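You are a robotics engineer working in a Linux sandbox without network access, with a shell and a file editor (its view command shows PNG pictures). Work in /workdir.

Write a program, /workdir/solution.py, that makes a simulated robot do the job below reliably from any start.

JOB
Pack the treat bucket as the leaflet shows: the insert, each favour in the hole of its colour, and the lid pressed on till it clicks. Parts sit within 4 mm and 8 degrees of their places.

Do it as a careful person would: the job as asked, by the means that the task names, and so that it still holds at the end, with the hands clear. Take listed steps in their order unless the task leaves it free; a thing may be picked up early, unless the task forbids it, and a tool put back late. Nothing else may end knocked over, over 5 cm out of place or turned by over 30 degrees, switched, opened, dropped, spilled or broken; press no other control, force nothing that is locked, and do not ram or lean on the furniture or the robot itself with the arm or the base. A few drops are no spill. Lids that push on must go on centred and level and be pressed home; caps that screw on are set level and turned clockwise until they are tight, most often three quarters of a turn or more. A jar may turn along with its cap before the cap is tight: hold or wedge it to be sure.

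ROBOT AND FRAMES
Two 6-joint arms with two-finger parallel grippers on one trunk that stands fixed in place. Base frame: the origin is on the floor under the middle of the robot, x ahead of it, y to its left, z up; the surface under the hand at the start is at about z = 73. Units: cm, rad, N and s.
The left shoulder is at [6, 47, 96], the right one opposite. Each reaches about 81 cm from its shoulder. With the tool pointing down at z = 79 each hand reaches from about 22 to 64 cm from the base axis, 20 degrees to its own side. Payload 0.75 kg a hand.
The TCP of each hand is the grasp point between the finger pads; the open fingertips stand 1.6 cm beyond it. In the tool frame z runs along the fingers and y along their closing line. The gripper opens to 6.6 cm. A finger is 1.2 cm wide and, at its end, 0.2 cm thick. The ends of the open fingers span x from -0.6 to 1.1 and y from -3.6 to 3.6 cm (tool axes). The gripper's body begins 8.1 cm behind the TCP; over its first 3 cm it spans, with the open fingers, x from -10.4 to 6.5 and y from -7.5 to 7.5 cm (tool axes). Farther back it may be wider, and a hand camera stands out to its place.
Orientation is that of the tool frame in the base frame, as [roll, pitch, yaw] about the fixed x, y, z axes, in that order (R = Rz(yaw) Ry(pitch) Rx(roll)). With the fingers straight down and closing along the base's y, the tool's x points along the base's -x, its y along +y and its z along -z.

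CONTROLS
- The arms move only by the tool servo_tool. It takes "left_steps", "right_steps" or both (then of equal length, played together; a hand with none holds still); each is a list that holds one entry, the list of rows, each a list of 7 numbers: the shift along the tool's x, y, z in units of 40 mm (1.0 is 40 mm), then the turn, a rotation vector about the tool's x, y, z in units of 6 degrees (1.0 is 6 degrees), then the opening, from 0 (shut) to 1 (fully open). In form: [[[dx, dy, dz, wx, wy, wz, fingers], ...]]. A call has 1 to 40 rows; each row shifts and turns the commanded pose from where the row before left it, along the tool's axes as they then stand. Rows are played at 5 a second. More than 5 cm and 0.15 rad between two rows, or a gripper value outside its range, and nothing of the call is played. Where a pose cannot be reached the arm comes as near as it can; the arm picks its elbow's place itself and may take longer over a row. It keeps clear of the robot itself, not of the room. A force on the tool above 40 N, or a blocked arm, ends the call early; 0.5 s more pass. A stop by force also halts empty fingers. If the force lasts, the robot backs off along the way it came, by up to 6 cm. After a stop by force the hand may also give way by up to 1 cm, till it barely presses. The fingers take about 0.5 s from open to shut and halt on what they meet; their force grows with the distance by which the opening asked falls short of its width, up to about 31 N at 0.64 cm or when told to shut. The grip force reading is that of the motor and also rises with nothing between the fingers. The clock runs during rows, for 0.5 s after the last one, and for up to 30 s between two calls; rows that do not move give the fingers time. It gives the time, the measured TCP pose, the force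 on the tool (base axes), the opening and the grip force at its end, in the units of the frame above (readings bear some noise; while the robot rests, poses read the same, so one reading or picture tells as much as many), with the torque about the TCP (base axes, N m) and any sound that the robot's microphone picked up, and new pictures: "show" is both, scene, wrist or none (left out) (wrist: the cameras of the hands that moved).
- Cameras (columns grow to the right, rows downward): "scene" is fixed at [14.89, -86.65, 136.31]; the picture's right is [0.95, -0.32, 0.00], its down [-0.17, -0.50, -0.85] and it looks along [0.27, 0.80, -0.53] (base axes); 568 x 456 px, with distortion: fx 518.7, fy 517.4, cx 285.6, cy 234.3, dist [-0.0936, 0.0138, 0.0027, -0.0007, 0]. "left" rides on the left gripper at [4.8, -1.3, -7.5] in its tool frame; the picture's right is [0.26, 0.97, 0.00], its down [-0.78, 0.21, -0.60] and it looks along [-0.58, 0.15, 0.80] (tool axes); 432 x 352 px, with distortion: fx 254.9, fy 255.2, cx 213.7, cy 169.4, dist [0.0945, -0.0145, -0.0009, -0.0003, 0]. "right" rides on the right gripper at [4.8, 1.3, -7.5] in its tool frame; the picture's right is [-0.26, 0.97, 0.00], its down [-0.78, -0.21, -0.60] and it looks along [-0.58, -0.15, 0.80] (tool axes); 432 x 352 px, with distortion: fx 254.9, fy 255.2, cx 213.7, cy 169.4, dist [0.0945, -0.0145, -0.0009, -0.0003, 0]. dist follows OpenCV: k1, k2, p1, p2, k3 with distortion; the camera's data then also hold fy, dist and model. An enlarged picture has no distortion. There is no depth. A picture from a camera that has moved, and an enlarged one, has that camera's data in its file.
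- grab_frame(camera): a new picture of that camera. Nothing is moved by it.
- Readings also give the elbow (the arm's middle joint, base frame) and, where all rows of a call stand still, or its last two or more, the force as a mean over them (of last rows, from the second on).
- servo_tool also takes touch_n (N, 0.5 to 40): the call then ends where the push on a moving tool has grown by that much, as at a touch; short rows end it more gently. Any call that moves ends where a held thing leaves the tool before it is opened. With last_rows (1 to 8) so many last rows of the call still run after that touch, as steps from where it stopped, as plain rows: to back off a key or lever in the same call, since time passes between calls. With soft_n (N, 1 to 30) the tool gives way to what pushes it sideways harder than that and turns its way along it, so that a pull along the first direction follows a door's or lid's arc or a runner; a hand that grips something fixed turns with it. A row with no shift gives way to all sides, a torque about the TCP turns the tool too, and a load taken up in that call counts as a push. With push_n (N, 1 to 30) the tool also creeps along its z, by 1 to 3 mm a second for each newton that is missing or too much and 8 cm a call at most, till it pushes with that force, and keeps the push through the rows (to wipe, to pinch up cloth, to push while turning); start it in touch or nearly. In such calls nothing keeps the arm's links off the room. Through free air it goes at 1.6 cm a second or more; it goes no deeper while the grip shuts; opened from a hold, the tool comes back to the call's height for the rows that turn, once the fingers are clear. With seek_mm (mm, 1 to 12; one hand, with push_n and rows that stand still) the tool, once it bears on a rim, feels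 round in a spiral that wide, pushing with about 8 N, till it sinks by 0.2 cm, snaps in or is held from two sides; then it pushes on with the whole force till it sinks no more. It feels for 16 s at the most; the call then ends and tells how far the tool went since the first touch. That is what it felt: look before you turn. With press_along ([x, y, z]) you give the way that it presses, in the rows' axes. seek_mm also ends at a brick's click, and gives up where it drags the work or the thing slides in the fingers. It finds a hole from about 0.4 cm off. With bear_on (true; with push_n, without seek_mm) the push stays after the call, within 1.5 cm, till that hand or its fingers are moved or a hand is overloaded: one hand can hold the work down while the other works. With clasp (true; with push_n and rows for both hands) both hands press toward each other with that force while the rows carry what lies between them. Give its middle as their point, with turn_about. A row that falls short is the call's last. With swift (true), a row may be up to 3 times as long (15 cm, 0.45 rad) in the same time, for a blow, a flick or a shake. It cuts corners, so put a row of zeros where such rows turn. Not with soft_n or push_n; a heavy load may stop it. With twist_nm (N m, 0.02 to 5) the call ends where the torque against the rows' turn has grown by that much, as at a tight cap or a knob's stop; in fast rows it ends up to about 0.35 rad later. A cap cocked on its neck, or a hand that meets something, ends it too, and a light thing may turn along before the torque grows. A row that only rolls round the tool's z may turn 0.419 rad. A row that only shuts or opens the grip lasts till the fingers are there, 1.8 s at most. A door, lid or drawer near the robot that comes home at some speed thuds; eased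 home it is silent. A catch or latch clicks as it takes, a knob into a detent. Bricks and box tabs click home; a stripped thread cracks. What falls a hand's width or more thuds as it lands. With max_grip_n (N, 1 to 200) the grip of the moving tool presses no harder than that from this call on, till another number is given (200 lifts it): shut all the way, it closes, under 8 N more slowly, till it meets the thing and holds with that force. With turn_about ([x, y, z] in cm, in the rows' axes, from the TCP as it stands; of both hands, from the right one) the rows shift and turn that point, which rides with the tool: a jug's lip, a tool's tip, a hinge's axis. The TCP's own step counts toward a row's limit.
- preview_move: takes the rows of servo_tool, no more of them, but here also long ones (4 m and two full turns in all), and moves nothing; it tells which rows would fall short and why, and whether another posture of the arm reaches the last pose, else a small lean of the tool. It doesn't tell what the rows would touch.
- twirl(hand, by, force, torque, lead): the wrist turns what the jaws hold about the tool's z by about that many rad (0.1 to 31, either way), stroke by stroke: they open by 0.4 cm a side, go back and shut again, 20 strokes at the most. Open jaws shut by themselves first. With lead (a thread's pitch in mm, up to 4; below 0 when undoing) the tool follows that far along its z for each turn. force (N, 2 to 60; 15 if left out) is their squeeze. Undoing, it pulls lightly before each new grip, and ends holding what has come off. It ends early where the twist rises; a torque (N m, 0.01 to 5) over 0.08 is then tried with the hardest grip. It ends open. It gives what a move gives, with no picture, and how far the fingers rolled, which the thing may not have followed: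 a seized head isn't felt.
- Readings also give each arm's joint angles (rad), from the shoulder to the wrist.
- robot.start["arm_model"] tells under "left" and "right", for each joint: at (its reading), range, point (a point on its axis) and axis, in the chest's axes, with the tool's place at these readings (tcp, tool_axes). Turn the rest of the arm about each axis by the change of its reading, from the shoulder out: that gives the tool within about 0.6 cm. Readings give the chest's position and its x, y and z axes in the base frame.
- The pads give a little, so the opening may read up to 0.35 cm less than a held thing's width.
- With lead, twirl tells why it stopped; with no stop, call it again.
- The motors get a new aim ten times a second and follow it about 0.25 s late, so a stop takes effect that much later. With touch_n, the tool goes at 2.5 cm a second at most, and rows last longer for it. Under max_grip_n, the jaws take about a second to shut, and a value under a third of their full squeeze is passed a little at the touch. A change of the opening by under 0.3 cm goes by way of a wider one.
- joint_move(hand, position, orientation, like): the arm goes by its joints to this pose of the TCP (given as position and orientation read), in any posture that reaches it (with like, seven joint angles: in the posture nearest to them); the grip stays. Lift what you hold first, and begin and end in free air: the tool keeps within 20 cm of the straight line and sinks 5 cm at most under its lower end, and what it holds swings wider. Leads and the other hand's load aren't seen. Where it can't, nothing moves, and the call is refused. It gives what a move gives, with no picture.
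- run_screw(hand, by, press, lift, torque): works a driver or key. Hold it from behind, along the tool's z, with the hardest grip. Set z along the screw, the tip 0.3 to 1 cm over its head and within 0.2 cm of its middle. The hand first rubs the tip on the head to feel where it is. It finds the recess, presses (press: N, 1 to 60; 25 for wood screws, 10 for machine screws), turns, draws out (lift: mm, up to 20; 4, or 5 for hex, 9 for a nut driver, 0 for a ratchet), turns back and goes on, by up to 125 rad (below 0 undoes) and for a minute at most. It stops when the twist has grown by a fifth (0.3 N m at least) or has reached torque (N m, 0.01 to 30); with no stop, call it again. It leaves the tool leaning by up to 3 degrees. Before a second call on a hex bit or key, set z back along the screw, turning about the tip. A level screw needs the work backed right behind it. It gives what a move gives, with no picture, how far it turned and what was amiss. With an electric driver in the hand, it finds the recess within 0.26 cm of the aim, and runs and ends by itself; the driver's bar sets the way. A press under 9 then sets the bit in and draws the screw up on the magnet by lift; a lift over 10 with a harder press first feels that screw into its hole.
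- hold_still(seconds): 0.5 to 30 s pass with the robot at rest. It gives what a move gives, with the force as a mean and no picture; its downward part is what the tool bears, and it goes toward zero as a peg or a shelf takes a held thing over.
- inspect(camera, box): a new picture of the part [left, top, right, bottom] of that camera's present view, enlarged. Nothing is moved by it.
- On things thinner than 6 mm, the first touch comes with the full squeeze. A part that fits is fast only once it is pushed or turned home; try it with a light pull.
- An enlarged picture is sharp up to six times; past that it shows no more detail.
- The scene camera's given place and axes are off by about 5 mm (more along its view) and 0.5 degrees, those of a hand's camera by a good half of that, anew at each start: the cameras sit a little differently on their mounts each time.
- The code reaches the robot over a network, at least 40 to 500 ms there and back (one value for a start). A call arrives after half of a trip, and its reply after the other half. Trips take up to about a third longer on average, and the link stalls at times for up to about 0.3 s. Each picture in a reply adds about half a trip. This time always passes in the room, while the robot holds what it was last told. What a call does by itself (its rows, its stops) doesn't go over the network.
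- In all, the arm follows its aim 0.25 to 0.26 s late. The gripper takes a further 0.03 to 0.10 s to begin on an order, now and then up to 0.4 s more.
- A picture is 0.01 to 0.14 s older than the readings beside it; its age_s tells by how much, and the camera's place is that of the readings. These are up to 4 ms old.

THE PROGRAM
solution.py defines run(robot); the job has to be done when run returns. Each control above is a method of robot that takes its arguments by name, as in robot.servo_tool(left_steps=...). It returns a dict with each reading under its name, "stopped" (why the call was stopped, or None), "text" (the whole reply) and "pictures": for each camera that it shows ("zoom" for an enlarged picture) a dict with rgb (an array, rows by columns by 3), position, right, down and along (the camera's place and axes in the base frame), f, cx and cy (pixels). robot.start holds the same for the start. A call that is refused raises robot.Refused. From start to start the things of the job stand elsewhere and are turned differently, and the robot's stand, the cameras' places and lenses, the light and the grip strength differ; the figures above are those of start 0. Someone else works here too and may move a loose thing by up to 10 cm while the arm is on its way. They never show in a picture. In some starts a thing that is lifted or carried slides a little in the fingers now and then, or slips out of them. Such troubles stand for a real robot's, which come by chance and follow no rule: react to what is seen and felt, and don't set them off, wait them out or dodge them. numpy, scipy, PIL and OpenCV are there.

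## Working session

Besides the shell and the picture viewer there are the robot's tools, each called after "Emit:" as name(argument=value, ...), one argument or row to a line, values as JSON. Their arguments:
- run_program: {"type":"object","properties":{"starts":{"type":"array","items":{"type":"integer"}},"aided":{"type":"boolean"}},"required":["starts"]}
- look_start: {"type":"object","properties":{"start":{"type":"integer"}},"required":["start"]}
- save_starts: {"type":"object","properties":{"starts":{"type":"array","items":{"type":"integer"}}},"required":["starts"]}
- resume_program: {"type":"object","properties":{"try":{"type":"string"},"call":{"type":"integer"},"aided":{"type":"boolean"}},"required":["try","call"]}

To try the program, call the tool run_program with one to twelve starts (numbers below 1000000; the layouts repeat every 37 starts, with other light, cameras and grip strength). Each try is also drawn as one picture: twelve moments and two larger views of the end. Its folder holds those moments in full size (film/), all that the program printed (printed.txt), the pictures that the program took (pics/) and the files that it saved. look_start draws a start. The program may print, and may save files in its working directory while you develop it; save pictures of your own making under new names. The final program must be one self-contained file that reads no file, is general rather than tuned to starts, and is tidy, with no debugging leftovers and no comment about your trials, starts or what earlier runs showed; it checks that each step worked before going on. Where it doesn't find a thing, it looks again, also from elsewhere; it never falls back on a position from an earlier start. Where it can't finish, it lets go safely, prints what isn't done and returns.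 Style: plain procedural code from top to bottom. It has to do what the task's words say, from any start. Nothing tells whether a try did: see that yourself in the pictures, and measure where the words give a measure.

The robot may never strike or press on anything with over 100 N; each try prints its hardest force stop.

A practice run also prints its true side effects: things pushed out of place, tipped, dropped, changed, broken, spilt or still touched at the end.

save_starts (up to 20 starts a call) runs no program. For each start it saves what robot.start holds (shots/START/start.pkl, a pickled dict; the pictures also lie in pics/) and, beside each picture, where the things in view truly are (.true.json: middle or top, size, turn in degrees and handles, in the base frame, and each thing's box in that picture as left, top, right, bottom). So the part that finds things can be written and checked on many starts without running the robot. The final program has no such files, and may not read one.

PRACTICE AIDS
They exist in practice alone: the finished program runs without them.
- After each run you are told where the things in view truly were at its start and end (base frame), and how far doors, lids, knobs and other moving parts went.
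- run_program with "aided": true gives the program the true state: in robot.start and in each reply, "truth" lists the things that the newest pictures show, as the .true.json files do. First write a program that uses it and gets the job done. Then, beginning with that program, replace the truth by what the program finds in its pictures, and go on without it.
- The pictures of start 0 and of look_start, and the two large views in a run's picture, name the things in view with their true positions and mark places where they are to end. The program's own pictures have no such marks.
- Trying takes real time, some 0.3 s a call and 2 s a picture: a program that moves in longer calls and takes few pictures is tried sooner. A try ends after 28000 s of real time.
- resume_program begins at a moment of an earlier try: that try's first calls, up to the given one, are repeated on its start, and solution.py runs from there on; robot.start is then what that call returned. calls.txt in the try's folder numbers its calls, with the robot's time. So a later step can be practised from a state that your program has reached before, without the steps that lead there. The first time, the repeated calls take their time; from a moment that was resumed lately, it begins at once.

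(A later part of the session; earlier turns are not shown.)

```bash
cd /workdir && cat src/30_vision.py
```

```text
# ---------------------------------------------------------------- pictures

def section(size, is_round, grow=0.0):
    """The outline of a part seen along its length, anticlockwise."""
    a, b = size[0] / 2 + grow, size[1] / 2 + grow
    if is_round:
        return circle(a, n=36 if a < 5 else 120)
    corners = rectangle(a, b)
    return np.linspace(corners, np.roll(corners, -1, 0), 9, endpoint=False, axis=1).reshape(-1, 3)


def hole_of(name):
    """A favour's hole in the insert's frame."""
    return turn("z", FAVOURS[name]["hole"] * 2 * np.pi / 5) @ shift(HOLE_CIRCLE, 0, DISC_HEIGHT)


def skin(name):
    """Points all over the sides of a thing."""
    return np.vstack([section(size, is_round)[::3] + [0, 0, z] for size, is_round in PARTS[name]
                      for z in np.linspace(0, size[2], int(size[2] / 1.8) + 2)])


def lens_pose(hand, q, errors):
    """A camera's pose for joint readings and errors of the joints, the camera's mount and the arm's base."""
    return (shift(*ARM[hand]["shoulder"]) @ nudge(errors[12:]) @ chain(hand, q + errors[:6])
            @ ARM[hand]["mount"] @ nudge(errors[6:12]))


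def eye(shot):
    """Where the camera truly was for a picture."""
    return lens_pose(shot["hand"], shot["q"], ARM[shot["hand"]]["errors"])


def pixels(lens, points):
    """Where points given in a camera's frame fall in its picture."""
    return points[..., :2] / np.maximum(points[..., 2:], 0.1) * lens["f"] + [lens["cx"], lens["cy"]]


def look(hand, points=None, near=None):
    """Take a picture with a hand's camera, enlarged on these points if any are given. near names a thing that is
    known to be in it."""
    arm = ARM[hand]
    full = np.array(arm["lens"]["rgb"].shape[1::-1])
    low, high = np.zeros(2), full
    if points is not None:
        spots = np.clip(pixels(arm["lens"], carry(inv(lens_pose(hand, arm["q"], arm["errors"])), points)), 0, full)
        half = np.clip(np.max((spots.max(0) - spots.min(0) + 24) / full), 0.2, 1) * full / 2
        middle = np.clip((spots.max(0) + spots.min(0)) / 2, half, full - half)
        low, high = middle - half, middle + half
    picture = WORK["robot"].inspect(camera=hand, box=[int(v) for v in (*low, *high)])["pictures"]["zoom"]
    held = {arm["holds"]: tool(hand) @ arm["grasp"]} if arm["holds"] else {}
    return dict(hand=hand, q=arm["q"], width=arm["width"], held=held, near=near or arm["holds"], maps={},
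                **{key: picture[key] for key in ("rgb", "f", "cx", "cy")})


def layer(shot, kind):
    """A map of a picture: its "rgb", where it is "open" to view, or how well it shows a colour."""
    maps, balance = shot["maps"], ARM[shot["hand"]]["balance"]
    if kind in maps:
        return maps[kind]
    if kind == "rgb":
        made = cv2.GaussianBlur(shot["rgb"].astype(np.float32), (0, 0), 0.7) * np.float32(balance / 255)
    elif kind == "hsv":
        made = cv2.split(cv2.cvtColor(layer(shot, "rgb"), cv2.COLOR_RGB2HSV))
    elif kind == "open":
        made = np.ones(shot["rgb"].shape[:2], np.float32)
        to_camera = inv(ARM[shot["hand"]]["mount"] @ nudge(ARM[shot["hand"]]["errors"][6:12]))
        for finger in finger_corners(shot["width"]):
            cv2.fillConvexPoly(made, cv2.convexHull(pixels(shot, carry(to_camera, finger)).astype(np.int32)), 0)
    elif kind == "white":
        _, saturation, value = layer(shot, "hsv")
        made = ramp(saturation, 0.38, 0.26) * ramp(value, 0.3, 0.42) * (1 - layer(shot, "mat"))
    else:
        hue, saturation, value = layer(shot, "hsv")
        middle, width, least = COLOURS[kind]
        made = (ramp(abs((hue - middle + 180) % 360 - 180), 1.3 * width, 0.9 * width)
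                * ramp(saturation, 0.7 * least, least) * ramp(value, 0.07, 0.13))
    maps[kind] = made
    return made


def sample(shot, kind, spots):
    """A map's values at pixels; zero outside the picture."""
    image = layer(shot, kind)
    flat = np.resize(spots.astype(np.float32), (spots.size // 2048 + 1, 1024, 2))
    values = cv2.remap(image, flat, None, cv2.INTER_LINEAR).reshape(-1, *image.shape[2:])
    return values[:spots.size // 2].reshape(spots.shape[:-1] + image.shape[2:])


# ---------------------------------------------------------------- measuring by edges

def sides_of(polygon):
    """The middle, the direction and the outward normal of each side."""
    along = np.roll(polygon, -1, 0) - polygon
    way = along / np.linalg.norm(along, axis=1, keepdims=True)
    return polygon + along / 2, way, np.cross(way, [0, 0, 1])


def prism_edges(size, is_round, viewpoint, bottom=0.0, stripes=()):
    """The silhouette of an upright part, and the borders of its white stripes."""
    up, rounding = np.array([0.0, 0.0, 1.0]), 0.05 if is_round else 0.0
    polygon = section(size, is_round)
    middles, way, out = sides_of(polygon)
    sight = viewpoint - middles
    facing = np.sum(sight * out, 1) / np.linalg.norm(sight[:, :2], axis=1)
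    edges = []
    for z, sign in ((bottom, -1), (size[2], 1)):
        rim = (facing > 0) != (sign * (viewpoint[2] - z) > 0)
        edges.append(((middles + z * up - rounding * (out + sign * up))[rim], way[rim], out[rim] + sign * up))
    heights = np.arange(bottom + 0.4, size[2] - (1.6 if is_round and stripes else 0.2), 0.4)[:, None] * up
    for i in np.flatnonzero((facing > 0) != np.roll(facing > 0, 1)):
        edges.append((polygon[i] + heights, up + 0 * heights, out[i] + out[i - 1] + 0 * heights))
    front = (facing > 0.3) & (abs(out[:, 1]) * size[1] < 1.1 * size[0])     # narrow faces are plain
    for low, high in stripes:
        edges += [(middles[front] + z * up, way[front], sign * up + 0 * way[front]) for z, sign in ((low, 1), (high, -1))]
    return [np.vstack(column) for column in zip(*edges)]


def outline(name, viewpoint):
    """A thing's edges in its own frame: lists of the colour inside, points, directions and outward directions."""
    if name == "insert":
        return [(favour["colour"], *sides_of(carry(hole_of(other), section(*PARTS[other][0], RING_WIDTH))))
                for other, favour in FAVOURS.items()]
    if name == "bucket":
        return [("white", *sides_of(circle(RIM_RADIUS, RIM_HEIGHT - 0.15, 120)))]
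    if name == "lid":
        ring, knob = PARTS["lid"]
        middles, way, out = sides_of(circle(ring[0][0] / 2 - 0.65, ring[0][2], 60))
        return [("orange", *prism_edges(*ring, viewpoint)), ("orange", middles, way, -out),
                ("green", *prism_edges(*knob, viewpoint, bottom=ring[0][2]))]
    size, is_round = PARTS[name][0]
    if name == "holder":
        return [("wood", *prism_edges(size, is_round, viewpoint))]
    label = (0.4, size[2] - 1.6) if is_round else (0.0, size[2])
    stripes = np.interp([[0.099, 0.144], [0.877, 0.902]], [0, 1], label).tolist()
    return [(FAVOURS[name]["colour"], *prism_edges(size, is_round, viewpoint, stripes=stripes))]


def unhidden(name, points, viewpoint, things):
    """Which of these points on a thing the other things leave in sight."""
    ways = viewpoint - points
    ways /= np.linalg.norm(ways, axis=1, keepdims=True)
    rays = points[:, None] + np.arange(0.3, 15, 0.6)[:, None] * ways[:, None]
    gaps = [gap_to_thing(rays, other, pose, slice(other == name, None)) for other, pose in things.items()
            if other != "lid" and (other != name or name == "insert")]
    return np.min([np.ones(rays.shape[:2]), *gaps], (0, 2)) > 0


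def edge_planes(name, shot, camera, pose, reach):
    """Look for a thing's edges within reach cm. Gives, per edge point in view, the point, the plane through the
    camera in which the picture has it, and whether it was found there."""
    to_camera, columns = inv(camera) @ pose, []
    for colour, points, way, out in outline(name, inv(to_camera)[:3, 3]):
        rays = carry(to_camera, points)
        normals = np.cross(rays, way @ to_camera[:3, :3].T)
        normals *= np.sign(np.sum(normals * (out @ to_camera[:3, :3].T), 1, keepdims=True))
        across = normals[:, :2] / np.maximum(np.linalg.norm(normals[:, :2], axis=1, keepdims=True), 1e-9)
        spots = pixels(shot, rays)
        shown = sample(shot, "open", spots[:, None] + [[-4], [4]] * across[:, None]).min(1) > 0.9
        shown[shown] = unhidden(name, carry(pose, points[shown]), camera[:3, 3], {**POSE, **shot["held"], name: pose})
        if not shown.any():
            continue
        points, across, spots = points[shown], across[shown], spots[shown]
        span = int(np.clip(reach * shot["f"] / np.median(rays[shown, 2]), 2, 60))
        offsets = np.arange(-span - 3, span + 4)
        line = spots[:, None] + offsets[:, None] * across[:, None]
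        rgb, inside = np.sqrt(sample(shot, "rgb", line)), sample(shot, colour, line)
        if name == shot["near"] and name in FAVOURS:      # where it is seen at a slant, its gloss hides its colour
            inside = np.maximum(inside, 0.3)
        steps = np.linalg.norm(rgb[:, 2:] - rgb[:, :-2], axis=2)
        peaks = (steps[:, 2:-2] >= steps[:, 1:-3]) & (steps[:, 2:-2] > steps[:, 3:-1])
        merit = peaks * np.minimum(steps[:, 2:-2], 0.15) * np.maximum(inside[:, :-6], inside[:, 1:-5]) * (1 - 0.7 * inside[:, 6:])
        k, i = np.argmax(merit * (1 - 0.5 * abs(offsets[3:-3]) / span), 1), np.arange(len(points))
        a, b, c = steps[i, k + 1], steps[i, k + 2], steps[i, k + 3]
        edge = spots + (offsets[k + 3] + np.clip(0.5 * (a - c) / np.minimum(a - 2 * b + c, -1e-6), -1, 1))[:, None] * across
        planes = np.c_[across, -np.sum(across * (edge - [shot["cx"], shot["cy"]]), 1) / shot["f"]]
        planes = (planes / np.linalg.norm(planes, axis=1, keepdims=True)) @ camera[:3, :3].T
        columns.append((points, np.c_[planes, -planes @ camera[:3, 3]], merit[i, k] > 0.015))
    return [np.concatenate(column) for column in zip(*columns)] or [np.zeros((0, 3)), np.zeros((0, 4)), np.zeros(0, bool)]


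def fit(name, shots, guess, spread, reach=0.8):
    """Refine a pose on the edges in some pictures. spread tells how far each of its six steps may be off the guess.
    Gives the pose, the share of the edges in view that bear it out, and the uncertainty of the six steps."""
    pose, cameras, prior = guess, [eye(shot) for shot in shots], np.diag(1 / np.square(spread))
    coarse = max(np.linalg.norm(guess[:3, 3] - camera[:3, 3]) / shot["f"] for camera, shot in zip(cameras, shots))
    for within in np.maximum(reach * np.array([1, 0.8, 0.6, 0.4, 0.25, 0.15]), max(0.15, 2 * coarse)):
        points, planes, found = [np.concatenate(column) for column in zip(
            *[edge_planes(name, shot, camera, pose, within) for camera, shot in zip(cameras, shots)])]
        for _ in range(5):
            miss = np.sum(planes[:, :3] * carry(pose, points), 1) + planes[:, 3]
            normals = planes[:, :3] @ pose[:3, :3]
            slopes = np.c_[normals, np.cross(points, normals)]
            weighted = slopes.T * found / (1 + (miss / (within / 4)) ** 2) ** 2 / (within / 4) ** 2
            doubt = np.linalg.inv(weighted @ slopes + prior)
            pose = pose @ nudge(-doubt @ (weighted @ miss + prior @ steps_of(inv(guess) @ pose)))
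    support = np.sum(found & (abs(miss) < max(0.06, coarse))) / max(len(found), 40)
    return pose, support, np.sqrt(np.diag(doubt))
```

```bash
cd /workdir && cat src/35_find.py src/40_plan.py
```

```text
# ---------------------------------------------------------------- finding things

def probes(name):
    """Where a thing shows which colour (weight above zero) or does not: lists of colour, weight and points."""
    if name == "insert":
        return [(favour["colour"], 0.2, carry(hole_of(other), section(*PARTS[other][0], RING_WIDTH / 2)[::3]))
                for other, favour in FAVOURS.items()]
    if name == "bucket":
        return [("white", 1, circle(RIM_RADIUS - 0.6, RIM_HEIGHT, 24)), ("white", -0.9, circle(RIM_RADIUS + 0.8, RIM_HEIGHT, 24)),
                ("orange", 0.6, circle(RIM_RADIUS - 0.7, RIM_HEIGHT - 4, 12))]
    size, is_round = PARTS[name][0]
    if name == "lid":
        return [("orange", 0.7, circle(size[0] / 2 - 0.3, size[2], 24)), ("orange", -0.7, circle(size[0] / 2 - 2, size[2], 12)),
                ("mat", 0.15, circle(size[0] / 2 + 2, 0, 12)), ("green", 0.15, circle(0.3, 2.5, 3))]
    if name == "holder":
        return [("wood", 1, section(size, False, -0.7) + [0, 0, size[2]]), ("wood", -1, section(size, False, 1.2))]
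    colour, radius = FAVOURS[name]["colour"], size[0] / 2
    core = np.vstack([circle(0.5 * radius, z, 3) for z in np.linspace(0.6, size[2] - 0.3, 8)])
    around = np.vstack([circle(size[1] / 2 + 1.5, z, 6) for z in np.linspace(-1, size[2] + 1, 4)])
    return [(colour, 1.3, core), (colour, -0.8, around)]


def likeness(shots, pattern, places, turned):
    """How well the pictures show a pattern of probes, turned one way, at each of these places."""
    total = np.zeros(len(places))
    for colour, weight, points in pattern:
        points, shown, hits = places[:, None] + carry(turned, points), 0, 0
        for shot in shots:
            spots = pixels(shot, carry(inv(eye(shot)), points))
            in_view = sample(shot, "open", spots)
            shown, hits = shown + in_view.mean(1), hits + (in_view * sample(shot, colour, spots)).mean(1)
        total += weight * hits / np.maximum(shown, 0.8)
    return total


def search(name, shots, places, turns):
    """The likeliest poses among all these places and turns, as (likeness, pose)."""
    pattern, found = probes(name), []
    first = [(pattern[0][0], 1, pattern[0][2][::7])]
    for turned in turns:
        kept = places[np.argsort(-likeness(shots, first, places, turned))[:1200]]
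        scores = likeness(shots, pattern, kept, turned)
        found += [(scores[i], shift(*kept[i]) @ turned) for i in np.argsort(-scores)[:150]]
    return found


def ring_pairs(shot):
    """Poses of the insert that put two of its rings on two patches of their colours, as (likeness, pose)."""
    camera, patches, found = eye(shot), [], []
    drop = BOARD_Z + DISC_HEIGHT - camera[2, 3]
    for name, favour in FAVOURS.items():
        mask = (layer(shot, favour["colour"]) > 0.4).astype(np.uint8)
        for x, y, w, h, area in cv2.connectedComponentsWithStats(mask)[2][1:]:
            ray = camera[:3, :3] @ [(x + w / 2 - shot["cx"]) / shot["f"], (y + h / 2 - shot["cy"]) / shot["f"], 1]
            if area > 15 and 1.5 < max(w, h) / shot["f"] * drop / ray[2] < 7:
                patches.append((complex(*hole_of(name)[:2, 3]), complex(*ray[:2]) * drop / ray[2]))
    for (a, p), (b, q) in itertools.combinations(patches, 2):
        if a != b and 0.78 < abs((q - p) / (b - a)) < 1.25:
            scale, yaw = abs((q - p) / (b - a)), np.angle((q - p) / (b - a))
            middle = p / scale - a * np.exp(1j * yaw)
            place = camera[:3, 3] + [middle.real, middle.imag, drop / scale - DISC_HEIGHT]
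            found.append((likeness([shot], probes("insert"), place[None], turn("z", yaw))[0], shift(*place) @ turn("z", yaw)))
    return found


def stands(pose):
    return pose[2, 2] > 0.97


def leeway(name, pose, slack=1.5):
    """How far a thing at rest may be from a guess of its pose: by slack sideways, but little in height and tilt."""
    upward = abs(pose[2, :3]) > 0.7
    spread = np.r_[np.where(upward, 0.25 if stands(pose) else 0.6, slack), np.where(upward, 0.3, 0.015 if stands(pose) else 0.06)]
    return spread * [1, 1, 1, 1, 1, 0.01 if PARTS[name][0][1] and name != "insert" else 1]


def variants(name, pose):
    """The turns and flips of a thing that look much alike from afar."""
    size, is_round = PARTS[name][0]
    if name == "insert" and name in WORK["packed"]:
        return list(pose @ turn("z", np.arange(36) * np.pi / 18))
    if name not in FAVOURS or (is_round and stands(pose)):
        return [pose]
    if stands(pose):
        return list(pose @ turn("z", np.arange(6) * np.pi / (12 if size[0] == size[1] else 6)))
    ends = [pose, pose @ shift(z=size[2]) @ turn("x", np.pi)]
    return ends + [end @ turn("z", np.pi / 2) for end in ends if size[0] != size[1]]


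def best_fit(name, shots, guesses, spread=None):
    """Fit the likeliest distinct guesses. Gives the pose with the most support, and that support."""
    tried, results = [], [(None, 0.0)]
    for score, pose in sorted(guesses, key=lambda guess: -guess[0]):
        ends = carry(pose, np.array([[0, 0, 0], [3, 0, 10]]))
        if score < 0.25 or len(tried) == 4 or max(support for _, support in results) > 0.8:
            break
        if all(np.abs(ends - other).max() > 1.2 for other in tried):
            tried.append(ends)
            results += [fit(name, shots, guess, leeway(name, guess) if spread is None else spread, 1.0)[:2]
                        for guess in variants(name, pose)]
    return max(results, key=lambda result: result[1])


def locate(name, shots, near=None):
    """Search pictures for a thing, standing or else lying, anywhere or near a place. Gives its pose or None."""
    x, y = mesh(np.arange(14, 76, 0.6), np.arange(-64, 60, 0.6))
    places, (size, _) = np.c_[x, y, np.full(len(x), BOARD_Z)], PARTS[name][0]
    if "holder" in POSE:
        on_board = carry(inv(POSE["holder"] @ shift(*BOARD_FROM_HOLDER)), places)
        places = places[(abs(on_board[:, 0]) < BOARD_SIZE[0] / 2) & (gap_to_room(places + [0, 0, 4]) > 0)]
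    if near is not None:
        places = places[np.linalg.norm(places[:, :2] - near[:2], axis=1) < 22]
    if name == "insert":
        pose, support = best_fit(name, shots, sum(map(ring_pairs, shots), []), [1.5, 1.5, 3, 0.1, 0.1, 0.2])
    elif name == "holder":
        pose, support = best_fit(name, shots, search(name, shots, places[::2], turn("z", np.arange(-0.48, 0.5, 0.06))))
    else:
        pose, support = best_fit(name, shots, search(name, shots, places, [np.eye(4)]))
    if name in FAVOURS and support < 0.7:
        lying = turn("z", np.arange(16) * np.pi / 16) @ turn("y", np.pi / 2) @ shift(z=-size[2] / 2)
        other = best_fit(name, shots, search(name, shots, places + [0, 0, size[0] / 2 - 0.4], lying))
        pose, support = max((pose, support), other, key=lambda result: result[1])
    dbg('locate', name, None if pose is None else pose[:3, 3], None if pose is None else pose[:3, 2], float(support))
    return pose if support > 0.4 else None


# ---------------------------------------------------------------- calibrating

def balance_colours(shot, pose):
    """Set a camera's white balance by the insert's dark disc."""
    spots = pixels(shot, carry(inv(eye(shot)) @ pose, circle(7.0, DISC_HEIGHT)))
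    gains = DISC_COLOUR / np.median(sample(shot, "rgb", spots)[sample(shot, "open", spots) > 0.9], 0)
    ARM[shot["hand"]]["balance"] *= (gains / gains.mean()) ** 0.5


def calibrate(sightings):
    """Fit both arms' errors and the insert's place to its sightings: (hand, joint readings, the insert in the camera's
    frame, its uncertainty). Tells whether they agree, as they do unless the insert has been moved in between."""
    hands, angles, seen, doubts = (np.array(column) for column in zip(*sightings))
    doubts = np.hypot(doubts, [0.02, 0.02, 0.03, 0.001, 0.001, 0.001])
    usual = np.tile([0.01, 0.005, 0.007, 0.04, 0.04, 0.04, 0.2, 0.2, 0.35, 0.004, 0.004, 0.004,
                     0.6, 0.6, 0.6, 0.005, 0.005, 0.005], 2)

    def residuals(x):
        cameras = np.zeros_like(seen)
        for hand, errors in zip(HANDS, x[:36].reshape(2, 18)):
            cameras[hands == hand] = lens_pose(hand, angles[hands == hand], errors)
        misfits = steps_of(inv(shift(*x[36:38], BOARD_Z) @ turn("z", x[38])) @ cameras @ seen) / doubts
        return np.r_[np.ravel(misfits / (1 + np.mean(misfits ** 2, 1, keepdims=True) / 9) ** 0.25), x[:36] / usual]

    x = np.r_[ARM["left"]["errors"], ARM["right"]["errors"], POSE["insert"][:2, 3], yaw_of(POSE["insert"])]
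    result = least_squares(residuals, x, x_scale="jac", max_nfev=20)
    dbg('calib', hands[-1], np.sqrt(np.mean(result.fun[:-36].reshape(-1, 6) ** 2, 1)), float(abs(result.fun[-36:]).max()), float(np.sum(result.fun[-36:] ** 2)), result.x[36:])
    if np.mean(result.fun[:-36].reshape(-1, 6) ** 2, 1).max() > 16 or abs(result.fun[-36:]).max() > 5:
        return False
    for hand, errors in zip(HANDS, result.x[:36].reshape(2, 18)):
        ARM[hand].update(errors=errors, base=shift(*ARM[hand]["shoulder"]) @ nudge(errors[12:]))
    POSE["insert"] = shift(*result.x[36:38], BOARD_Z) @ turn("z", result.x[38])
    return True


# ---------------------------------------------------------------- keeping clear

def gap_to_part(points, size, is_round):
    """The distance from points to an upright part; below zero inside it."""
    x, y, z = np.moveaxis(points, -1, 0)
    beyond = np.stack(([np.hypot(x, y) - size[0] / 2] if is_round else [abs(x) - size[0] / 2, abs(y) - size[1] / 2])
                      + [abs(z - size[2] / 2) - size[2] / 2])
    return np.linalg.norm(np.maximum(beyond, 0), axis=0) + np.minimum(beyond.max(0), 0)


def gap_to_thing(points, name, pose, parts=slice(None)):
    points = carry(inv(pose), points)
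    if name == "bucket":
        radius, z = np.hypot(points[..., 0], points[..., 1]), points[..., 2]
        wall = np.interp(z, [0, RIM_HEIGHT], [FLOOR_RADIUS, RIM_RADIUS - 0.15])
        return np.hypot(radius - wall, np.maximum(z - RIM_HEIGHT + 0.15, 0)) - 0.15
    return np.min([np.full(points.shape[:-1], 99.0)] + [gap_to_part(points, *part) for part in PARTS[name][parts]], 0)


def gap_to_room(points):
    """The distance to the table, the board, the leaflet and the robot's stand. Until the board is found, anything
    may stand on the table."""
    x, z = points[..., 0], points[..., 2]
    stand = np.maximum(x - STAND[0], z - STAND[1])
    if "holder" not in POSE:
        return np.min([stand, z - BOARD_Z - 16, np.maximum(55 - x, z - BOARD_Z - 29)], 0)
    board = carry(inv(POSE["holder"] @ shift(*BOARD_FROM_HOLDER, -BOARD_SIZE[2])), points)
    leaflet = carry(inv(POSE["holder"] @ shift(*LEAFLET_FROM_HOLDER)), points)
    before = leaflet[..., 2] * np.sin(LEAFLET_LEAN) - (leaflet[..., 0] + LEAFLET_SIZE[0] / 2) * np.cos(LEAFLET_LEAN)
    return np.min([stand, board[..., 2], gap_to_part(board, BOARD_SIZE, False),
                   np.maximum(gap_to_part(leaflet, LEAFLET_SIZE, False), before) - 0.7], 0)


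def gripper_gap(poses, opening, gripped=None):
    """How far the gripper stays from everything at each pose, the part that it grips aside."""
    z = np.linspace(FINGER[-1, 0], FINGER[0, 0], 10)
    x0, x1, y0, y1 = (np.interp(z, FINGER[::-1, 0], column) for column in FINGER[::-1, 1:].T)
    balls = np.vstack([BODY] + [np.c_[x, side * (opening / 2 + y), z, 0 * z]
                                for x in (x0, (x0 + x1) / 2, x1) for y in (y0, y1) for side in (1, -1)])
    points = carry(poses, balls[:, :3])
    gaps = [gap_to_thing(points, name, pose, slice(-1 if name == gripped else None)) for name, pose in POSE.items()]
    return (np.min([gap_to_room(points), *gaps], 0) - balls[:, 3]).min(-1)


def thing_gap(name, poses):
    """How far a thing would stay from the other things at each pose."""
    points = carry(poses, skin(name))
    return np.min([gap_to_thing(points, other, pose) for other, pose in POSE.items() if other != name], (0, -1))


def path_gap(hand, path):
    arm, poses = ARM[hand], forward(hand, path)
    gaps = gripper_gap(poses, max(arm["opening"], arm["width"]))
    if arm["holds"]:
        load = poses @ arm["grasp"]
        gaps = np.min([gaps, thing_gap(arm["holds"], load), gap_to_room(carry(load, skin(arm["holds"]))).min(-1)], 0)
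    return gaps


def rise(hand, pose, heights):
    """Joint angles that take the lowest point straight up from a pose, the tool leaning as its reach demands."""
    tip = carry(pose, lowest_point(hand)[None])[0]
    about = shift(*tip) @ turn("z", bearing(hand, pose[:3, 3] - WRIST_TO_TCP * pose[:3, 2]))
    leans = about @ turn("y", -np.arange(0, 0.9, 0.01)) @ inv(about) @ pose
    choices = shift(z=heights)[:, None] @ leans
    reach = stretch(hand, choices)
    most = max(UPPER_ARM + FOREARM - 1.0, stretch(hand, pose) + 0.01)
    return inverse(hand, choices[np.arange(len(heights)), np.argmin(np.maximum(reach, most), 1)])


def route(hand, goal):
    """The lowest way up over all things, across and down to a pose that keeps well clear; a short way may be straight.
    Gives its joint angles, or None."""
    start, best = tool(hand), (-0.3, None)
    ends = carry(np.array([start, goal]), lowest_point(hand)[None])[:, 0]
    tips, short = ends[:, 2], np.linalg.norm(ends[0, :2] - ends[1, :2]) < 1.5
    for level in [-np.inf] * int(short) + list(np.arange(CLEAR_Z, BOARD_Z + 39, 2.5)):
        up, down = (rise(hand, pose, np.linspace(0, height, int(height / 1.2) + 2))
                    for pose, height in zip((start, goal), np.maximum(level - tips, 0)))
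        n = int(np.max(abs(down[-1] - up[-1]) / [0.03, 0.03, 0.04, 0.07, 0.06, 0.09])) + 2
        path = np.vstack([up, np.linspace(up[-1], down[-1], n), down[::-1]])
        gaps = path_gap(hand, path)
        tips_on_way = carry(forward(hand, path), lowest_point(hand)[None])[:, 0]
        wanted = np.full(len(path), 2.0)
        for end in (0, -1):     # near its ends the way need only be as free as they are
            aside = np.linalg.norm((tips_on_way - tips_on_way[end])[:, :2], axis=1) + 5 * abs(path - path[end])[:, 5]
            wanted = np.minimum(wanted, min(gaps[end] - 0.1, 0.15) + 0.5 * aside)
        spare = np.min(gaps - wanted) - 9 * (abs(path[:, 3:]).max() > 3.0)
        if spare >= 0:
            return path
        best = max(best, (spare, path), key=lambda choice: choice[0])
    return best[1]


def travel(hand, goal):
    """Take the tool to a pose, gently at both ends. Tells whether it got there."""
    if ARM[hand]["adrift"] and path_gap(hand, joints(hand)[None])[0] > 1:
        take_over(hand)
    path = route(hand, goal)
    if path is None:
        dbg('NO ROUTE', hand, goal[:3, 3])
        return False
    marks = carry(forward(hand, path), np.array([lowest_point(hand), [0, 0, -WRIST_TO_TCP], [15, 0, -10], [0, 15, -10]]))
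    lengths = np.linalg.norm(np.diff(marks, axis=0), axis=-1).max(1) + 1e-9
    gone = np.r_[0, np.cumsum(lengths)]
    pace = np.clip(0.8 + 0.5 * np.minimum(gone, gone[-1] - gone), 0, 3.5)
    pace = np.minimum(pace, 1.0 + 0.8 * np.maximum(path_gap(hand, path), 0))
    rows = np.r_[0, np.cumsum(lengths / pace[1:])]
    times = np.linspace(0, rows[-1], int(rows[-1]) + 2)[1:]
    return follow(hand, np.stack([np.interp(times, rows, column) for column in path.T], 1))[0]


def park(hand):
    """Draw a hand back to its own side, with its camera on the bucket."""
    place, turned = ARM[hand]["shoulder"] + [24, 3 * SIDE[hand], 12], pointing(0.1 * SIDE[hand])
    if "bucket" in POSE:
        x, y, z = POSE["bucket"][:3, 3] + [0, 0, RIM_HEIGHT - 4] - place
        turned = pointing(np.arctan2(y, x), np.clip(np.arctan2(np.hypot(x, y), -z) - 0.45, 0, 0.8))
    goal = shift(*place) @ turned
    return np.abs(inverse(hand, goal) - joints(hand)).max() < 0.15 or travel(hand, goal)


def other_hand(hand):
    return HANDS[hand == "left"]


# ---------------------------------------------------------------- looking round

def survey(hand, aside=0.0):
    """Pictures of a hand's half of the table from several places."""
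    shots = []
    park(other_hand(hand))
    for radius, turned, lean in ([(27, 0.2, -0.1), (42, 0.6, -0.05), (33, 1.05, -0.15)]):
        yaw = SIDE[hand] * (turned + aside)
        goal = shift(*ARM[hand]["shoulder"]) @ turn("z", yaw) @ shift(radius, 0, 14) @ pointing(0, lean)
        if travel(hand, goal):
            shots.append(look(hand))
    return shots


def views_of(hand, points, distances, count=1500):
    """Random poses in which a hand can stand and has all these points in its picture, clear of its fingers."""
    arm, middle, draw = ARM[hand], points.mean(0), WORK["dice"].uniform
    turns = (pointing(bearing(hand, middle) + draw(-0.6, 0.6, count), draw(-0.3, 0.8, count)) @ turn("z", draw(-1.8, 1.8, count)))
    rays = np.c_[draw(-0.15, 0.15, count), draw(-0.4, 0.0, count), np.ones(count)]
    ahead = carry(arm["mount"], rays / np.linalg.norm(rays, axis=1, keepdims=True) * draw(*distances, (count, 1)))
    poses = shift(*(middle - carry(turns, ahead[:, None])[:, 0]).T) @ turns
    poses = poses[(ease(hand, poses) > 1.5) & (inverse(hand, poses)[:, 4] > 0.3)]
    blank = dict(arm["lens"], hand=hand, width=arm["width"], maps={})
    poses = poses[sample(blank, "open", pixels(blank, carry(inv(poses @ arm["mount"]), points))).mean(1) > 0.95]
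    return poses[gripper_gap(poses, FULL_OPENING) > 3]


def calibrate_on_insert(hand, sightings):
    """Add sightings of the insert from unlike poses. Tells whether there were enough, and they agree."""
    park(other_hand(hand))
    taken, misses, used = 0, 0, [joints(hand)]
    while taken < 7 and misses < 4:
        poses = views_of(hand, carry(POSE["insert"], circle(6.8, DISC_HEIGHT, 12)), (24, 40))
        if not len(poses):
            break
        angles, pose = inverse(hand, poses), None
        best = np.argmax(np.linalg.norm((angles[:, None] - used) * [2, 1.5, 1, 1, 1, 0.7], axis=-1).min(1))
        used.append(angles[best])
        if travel(hand, poses[best]):
            shot = look(hand, carry(POSE["insert"], circle(8.0 if taken > 1 else 11.0, DISC_HEIGHT, 12)))
            pose = locate("insert", [shot])
        if pose is not None:
            pose, support, doubt = fit("insert", [shot], pose, [1, 1, 3, 0.1, 0.1, 0.1], 0.4)
            sighting = (hand, shot["q"], inv(eye(shot)) @ pose, doubt)
            if support > 0.5 and calibrate(sightings + [sighting]):
                sightings.append(sighting)
                balance_colours(shot, pose)
                taken += 1
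                continue
        misses += 1
    return taken == 7
```

```bash
cd /workdir && cat src/42_look.py src/45_choose.py
```

```text
def symmetries(name):
    """The turns about its length that leave a thing looking the same."""
    size, is_round = PARTS[name][0]
    count = 24 if is_round else 4 if size[0] == size[1] else 2
    return turn("z", np.arange(count) * 2 * np.pi / count)


def record(name, pose):
    """Note where a thing is now. What is packed in it has gone along."""
    packed = WORK["packed"]
    if name == "bucket" and np.linalg.norm((pose - POSE[name])[:2, 3]) > 1.5:
        for other in packed:
            POSE[other] = shift(*(pose - POSE[name])[:2, 3]) @ POSE[other]
    if name == "insert":
        for other in packed[1:]:
            POSE[other] = pose @ inv(POSE[name]) @ POSE[other]
    POSE[name] = pose


def close_up(hand, name):
    return look(hand, carry(POSE[name], skin(name) * [1.15, 1.15, 1]), name)


def sight(name, shots, any_turn=True):
    """Measure a thing in some pictures. Tells whether it was seen about where it was thought to be."""
    known, results = POSE[name], []
    for guess in variants(name, known) if any_turn else [known]:
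        pose, support, _ = fit(name, shots, guess, leeway(name, guess, 1.0))
        results.append((pose, support + 0.01 * (not results)))
        if stands(guess) and support > 0.85:
            break
    pose, support = max(results, key=lambda result: result[1])
    if not PARTS[name][0][1]:
        pose = max(pose @ symmetries(name), key=lambda alike: alike[:3, 0] @ known[:3, 0])
    dbg('sight', shots[0]['hand'], name, [s['id'] for s in shots], (pose - known)[:3, 3], np.degrees(steps_of(inv(known) @ pose)[3:]), np.array([r[1] for r in results])[:6])
    if support > 0.55:
        record(name, pose)
    return support > 0.55


def view(hand, name, like, earlier):
    """Go where a thing shows well, near to some joint angles and away from the earlier pictures' places.
    Tells whether there was such a pose."""
    pose, size = POSE[name], PARTS[name][0][0]
    points = skin(name) if name in FAVOURS else np.vstack([edges[1] for edges in outline(name, np.array([0, 0, 60.0]))])[::4]
    poses = views_of(hand, carry(pose, points), (22, 38), 4000)
    poses = poses[carry(poses, lowest_point(hand)[None])[:, 0, 2] > CLEAR_Z]
    places = (poses @ ARM[hand]["mount"])[:, :3, 3]
    ways = carry(inv(pose), places) - points.mean(0)
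    ways /= np.linalg.norm(ways, axis=1, keepdims=True)
    costs = 0.3 * np.linalg.norm((inverse(hand, poses) - like) * [2, 1.5, 1, 1, 1, 0.4], axis=1)
    if name in FAVOURS:     # its label shows only from the side
        costs += ramp(np.hypot(ways[:, 0], ways[:, 1] * (size[0] == size[1])), 0.55, 0.1)
    for shot in earlier:
        costs += ramp(np.linalg.norm(places - eye(shot)[:3, 3], axis=1), 16, 0)
    order = np.argsort(costs)[:100]
    shown = np.array([unhidden(name, carry(pose, points), places[i], POSE).mean() for i in order])
    return len(order) > 0 and travel(hand, poses[order[np.argmin(costs[order] - 2 * shown)]])


def examine(hand, name, like=None):
    """Measure a thing from above; one that lies, or does not show well, from several sides. Tells whether it was seen."""
    shots, seen = [], False
    park(other_hand(hand))
    for _ in range(3):
        if view(hand, name, joints(hand) if like is None else like, shots):
            shots.append(close_up(hand, name))
            seen = sight(name, shots[-1:] if stands(POSE[name]) else shots)
            if seen and stands(POSE[name]):
                break
    return seen


def free_hand(place):
    """The empty hand that is nearest to a place."""
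    return min(HANDS, key=lambda hand: (bool(ARM[hand]["holds"]), np.linalg.norm(ARM[hand]["shoulder"] - place)))


def look_about(place):
    """Pictures of the surroundings of a place, from three sides."""
    hand, shots = free_hand(place), []
    park(other_hand(hand))
    set_opening(hand, FULL_OPENING)
    poses = views_of(hand, circle(9, BOARD_Z + 4, 8) + place * [1, 1, 0], (34, 48), 4000)
    costs = np.linalg.norm(inverse(hand, poses) - joints(hand), axis=1)
    for _ in range(min(len(poses), 3)):
        pose = poses[np.argmin(costs)]
        costs += 5 * ramp(np.linalg.norm((poses - pose)[:, :3, 3], axis=1), 20, 0)
        if travel(hand, pose):
            shots.append(look(hand))
    return shots


def find_again(name, place):
    """Look for a thing that is no longer at a place: near there, then all over the table. Tells whether it was found."""
    for aside in (None, 0.0, 0.2, -0.2):
        if aside is None:
            pose = locate(name, look_about(place), place)
        else:
            pose = locate(name, [shot for hand in HANDS if not ARM[hand]["holds"] for shot in survey(hand, aside)])
        if pose is not None:
            POSE.setdefault(name, pose)
            record(name, pose)
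            if examine(free_hand(pose[:3, 3]), name):
                return True
    return False


def check(name):
    """Measure a thing anew, searching for it if need be. Tells whether it was found."""
    place = POSE[name][:3, 3]
    hand = free_hand(place)
    found = examine(hand, name) or find_again(name, place)
    return found and (name != "bucket" or not WORK["packed"] or examine(hand, "insert"))


def all_in_place(hand):
    """Check on the loose things with both cameras, and find again one that has been moved. Tells whether none was."""
    shots = [look(other_hand(hand), carry(POSE["bucket"], circle(RIM_RADIUS + 11, RIM_HEIGHT, 12))), look(hand)]
    for name, known in list(POSE.items()):
        showing = [shot for shot in shots if len(edge_planes(name, shot, eye(shot), known, 0.3)[2]) > 40]
        if name == "holder" or name in WORK["packed"] or not showing:
            continue
        support = max(fit(name, [shot], known, leeway(name, known), 1.0)[1] for shot in showing)
        if name == 'bucket': dbg('watch', [s['id'] for s in showing], float(support))
        pose = locate(name, shots, known[:3, 3]) if support < 0.35 else None
        if pose is not None and np.linalg.norm((pose - known)[:2, 3]) > 1.5:
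            dbg('MOVED', name, (pose - known)[:3, 3], [s['id'] for s in shots])
            record(name, pose)
            check(name)
            return False
    return True


# ---------------------------------------------------------------- choosing grips and places

def grip_width(name, grips):
    size, is_round = PARTS[name][-1]
    return np.full(grips.shape[:-2], size[0]) if is_round else abs(grips[..., 0, 1]) * size[0] + abs(grips[..., 1, 1]) * size[1]


def grips_on(name):
    """The ways to grip a thing, as tool poses in its frame; how far each leans from its length, and each one's cost."""
    size, is_round = PARTS[name][-1]
    yaws = np.arange(24) * np.pi / 12 if is_round else np.arange(4) * np.pi / 2
    if stands(POSE[name]):
        yaw, lean, depth, back = mesh(yaws, np.radians(np.arange(-20, 66, 5)), [0.8] if name == "lid" else [1.3, 0.7], [0, 0.8])
        costs = 2.0 * (depth < 0.8) + 3 * back
    else:
        leans = np.radians(np.arange(45, 136, 15))
        yaw, lean, depth, back = mesh(yaws, np.r_[leans, -leans], [2, 3.5, size[2] / 2, size[2] - 2], [0, 0.4, 0.8, 1.1])
        costs = 0.5 * back + 0.1 * depth
    grips = shift(z=size[2] - depth) @ pointing(yaw, lean) @ shift(-0.25, 0, -back)
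    heights = (POSE[name] @ grips)[:, 2, 1:3]
    usable = (abs(heights[:, 0]) < 0.2) & (heights[:, 1] < -0.4)
    return grips[usable], lean[usable], (costs + 3 * (1 + heights[:, 1]) * (not stands(POSE[name])))[usable]


def strain(hand, poses):
    """The cost of holding the arm in each pose."""
    spare, q = ease(hand, poses), inverse(hand, poses)
    return np.where(spare > 0, 2 * ramp(spare, 2.5, 0) + 0.1 * abs(q[..., 5]) + 0.2 * abs(q[..., 3]), np.inf)


def crowding(name, poses, openings):
    """The cost of having the gripper so near to other things, at each pose and on the way down to it."""
    gaps = np.zeros(len(poses))
    for opening in np.unique(openings.round(1)):
        alike = openings.round(1) == opening
        gaps[alike] = gripper_gap(shift(z=np.array([0, 2, 4.5]))[:, None] @ poses[alike], opening, name).min(0)
    return np.where(gaps > 0.02, 4 * ramp(gaps, 1.2, 0) ** 2, np.inf)


def final_places(name):
    """The poses, all equally right, in which a thing is packed; their costs; and the height from which it has to come
    straight down."""
    if name in FAVOURS:
        place = POSE["insert"] @ hole_of(name) @ shift(z=INSERT_FLOOR - DISC_HEIGHT)
    else:
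        place = shift(*POSE["bucket"][:2, 3], BOARD_Z + (BUCKET_FLOOR if name == "insert" else RIM_HEIGHT - LID_OVERLAP))
    return place @ symmetries(name), np.zeros(len(symmetries(name))), 2.0 if name == "lid" else DISC_HEIGHT + 1


def resting_places(name, lying=None):
    """The like for free places on the board, upright or lying as in a pose, from which the hand that is nearer to the
    bucket can take a thing."""
    size, bucket = PARTS[name][0][0], POSE["bucket"][:3, 3]
    radius, room, posture = size[1] / 2, 1.0 if name == "insert" else 2.5, np.eye(4)
    if lying is not None:
        on_edge = abs(lying[2, 1]) > abs(lying[2, 0])
        radius, room = size[2] / 2, 5.0
        posture = shift(z=size[int(on_edge)] / 2) @ turn("y", np.pi / 2) @ shift(z=-radius) @ turn("z", on_edge * np.pi / 2)
        posture = max(posture @ symmetries(name), key=lambda alike: alike[2, :2] @ lying[2, :2])
    x, y = mesh(*[np.arange(radius + 2 - side / 2, side / 2 - radius - 2, 1.5) for side in BOARD_SIZE[:2]])
    places = POSE["holder"] @ shift(*BOARD_FROM_HOLDER) @ shift(x, y)
    places = shift(places[:, 0, 3], places[:, 1, 3], BOARD_Z)
    shoulder = min((arm["shoulder"] for arm in ARM.values()), key=lambda place: np.linalg.norm(place - bucket))
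    reach, way = (np.linalg.norm((places[:, :3, 3] - place)[:, :2], axis=1) for place in (shoulder, bucket))
    gaps = np.minimum(thing_gap(name, places) + size[1] / 2 - radius, gap_to_room(carry(places, circle(radius, 8, 12))).min(-1))
    costs = 0.4 * np.maximum(reach - 54, 0) + 3 * ramp(gaps, room + 3.5, room) + 0.03 * way
    kept = np.flatnonzero((gaps > room) & (way > RIM_RADIUS) & (reach < 68))
    kept = kept[WORK["dice"].permutation(len(kept))[:150]]
    turns = turn("z", np.arange(24) * np.pi / 12) @ posture
    return (places[kept, None] @ turns).reshape(-1, 4, 4), np.repeat(costs[kept], 24), 1.0


def best_way(hand, name, grips, grip_costs, places, place_costs, height):
    """The cheapest pair of a grip and a place to put a thing with it, as (cost, grip, place)."""
    costs = np.stack([place_costs + cost + np.maximum(strain(hand, places @ grip), strain(hand, shift(z=height) @ places @ grip))
                      for grip, cost in zip(grips, grip_costs)], 1)
    order, best = np.argsort(costs, None), (np.inf, None, None)
    for first in range(0, min(len(order), 6000), 300):
        i, j = np.unravel_index(order[first:first + 300], costs.shape)
        if costs[i[0], j[0]] >= best[0]:
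            break
        full = costs[i, j] + crowding(name, places[i] @ grips[j], grip_width(name, grips[j]) + 0.8)
        k = np.argmin(full)
        best = min(best, (full[k], grips[j[k]], places[i[k]]), key=lambda way: way[0])
    return best


def choose(name):
    """How to move a thing next: (cost, hand, grip, place, whether that is its final place)."""
    grips, leans, grip_costs = grips_on(name)
    least, most = (-0.2, 0.27) if name in FAVOURS else (-0.3, 0.6)      # a favour's foot has to show in the picture
    aims = [(True, final_places(name), (leans / 0.15) ** 2 + 99 * ((leans < least) | (leans > most))),
            (False, resting_places(name), 5 + 1.5 * abs(leans) + (leans < 0) + 99 * (grips[:, 2, 3] < 6.5) * (name in FAVOURS))]
    if not stands(POSE[name]):
        aims.append((False, resting_places(name, POSE[name]), 20.0))
    ways = [(np.inf, None, None, None, False)]
    for hand in HANDS:
        costs = grip_costs + strain(hand, POSE[name] @ grips)
        can = np.isfinite(costs)
        costs[can] += crowding(name, POSE[name] @ grips[can], grip_width(name, grips[can]) + 1.6)
        for final, places, extra in aims:
            kept = np.argsort(costs + extra)[:400 if final else 50]
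            kept = kept[(costs + extra)[kept] < min(50, *(way[0] for way in ways))]
            if len(kept) and len(places[0]):
                cost, grip, place = best_way(hand, name, grips[kept], (costs + extra)[kept], *places)
                ways.append((cost, hand, grip, place, final))
    return min(ways, key=lambda way: way[0])
```

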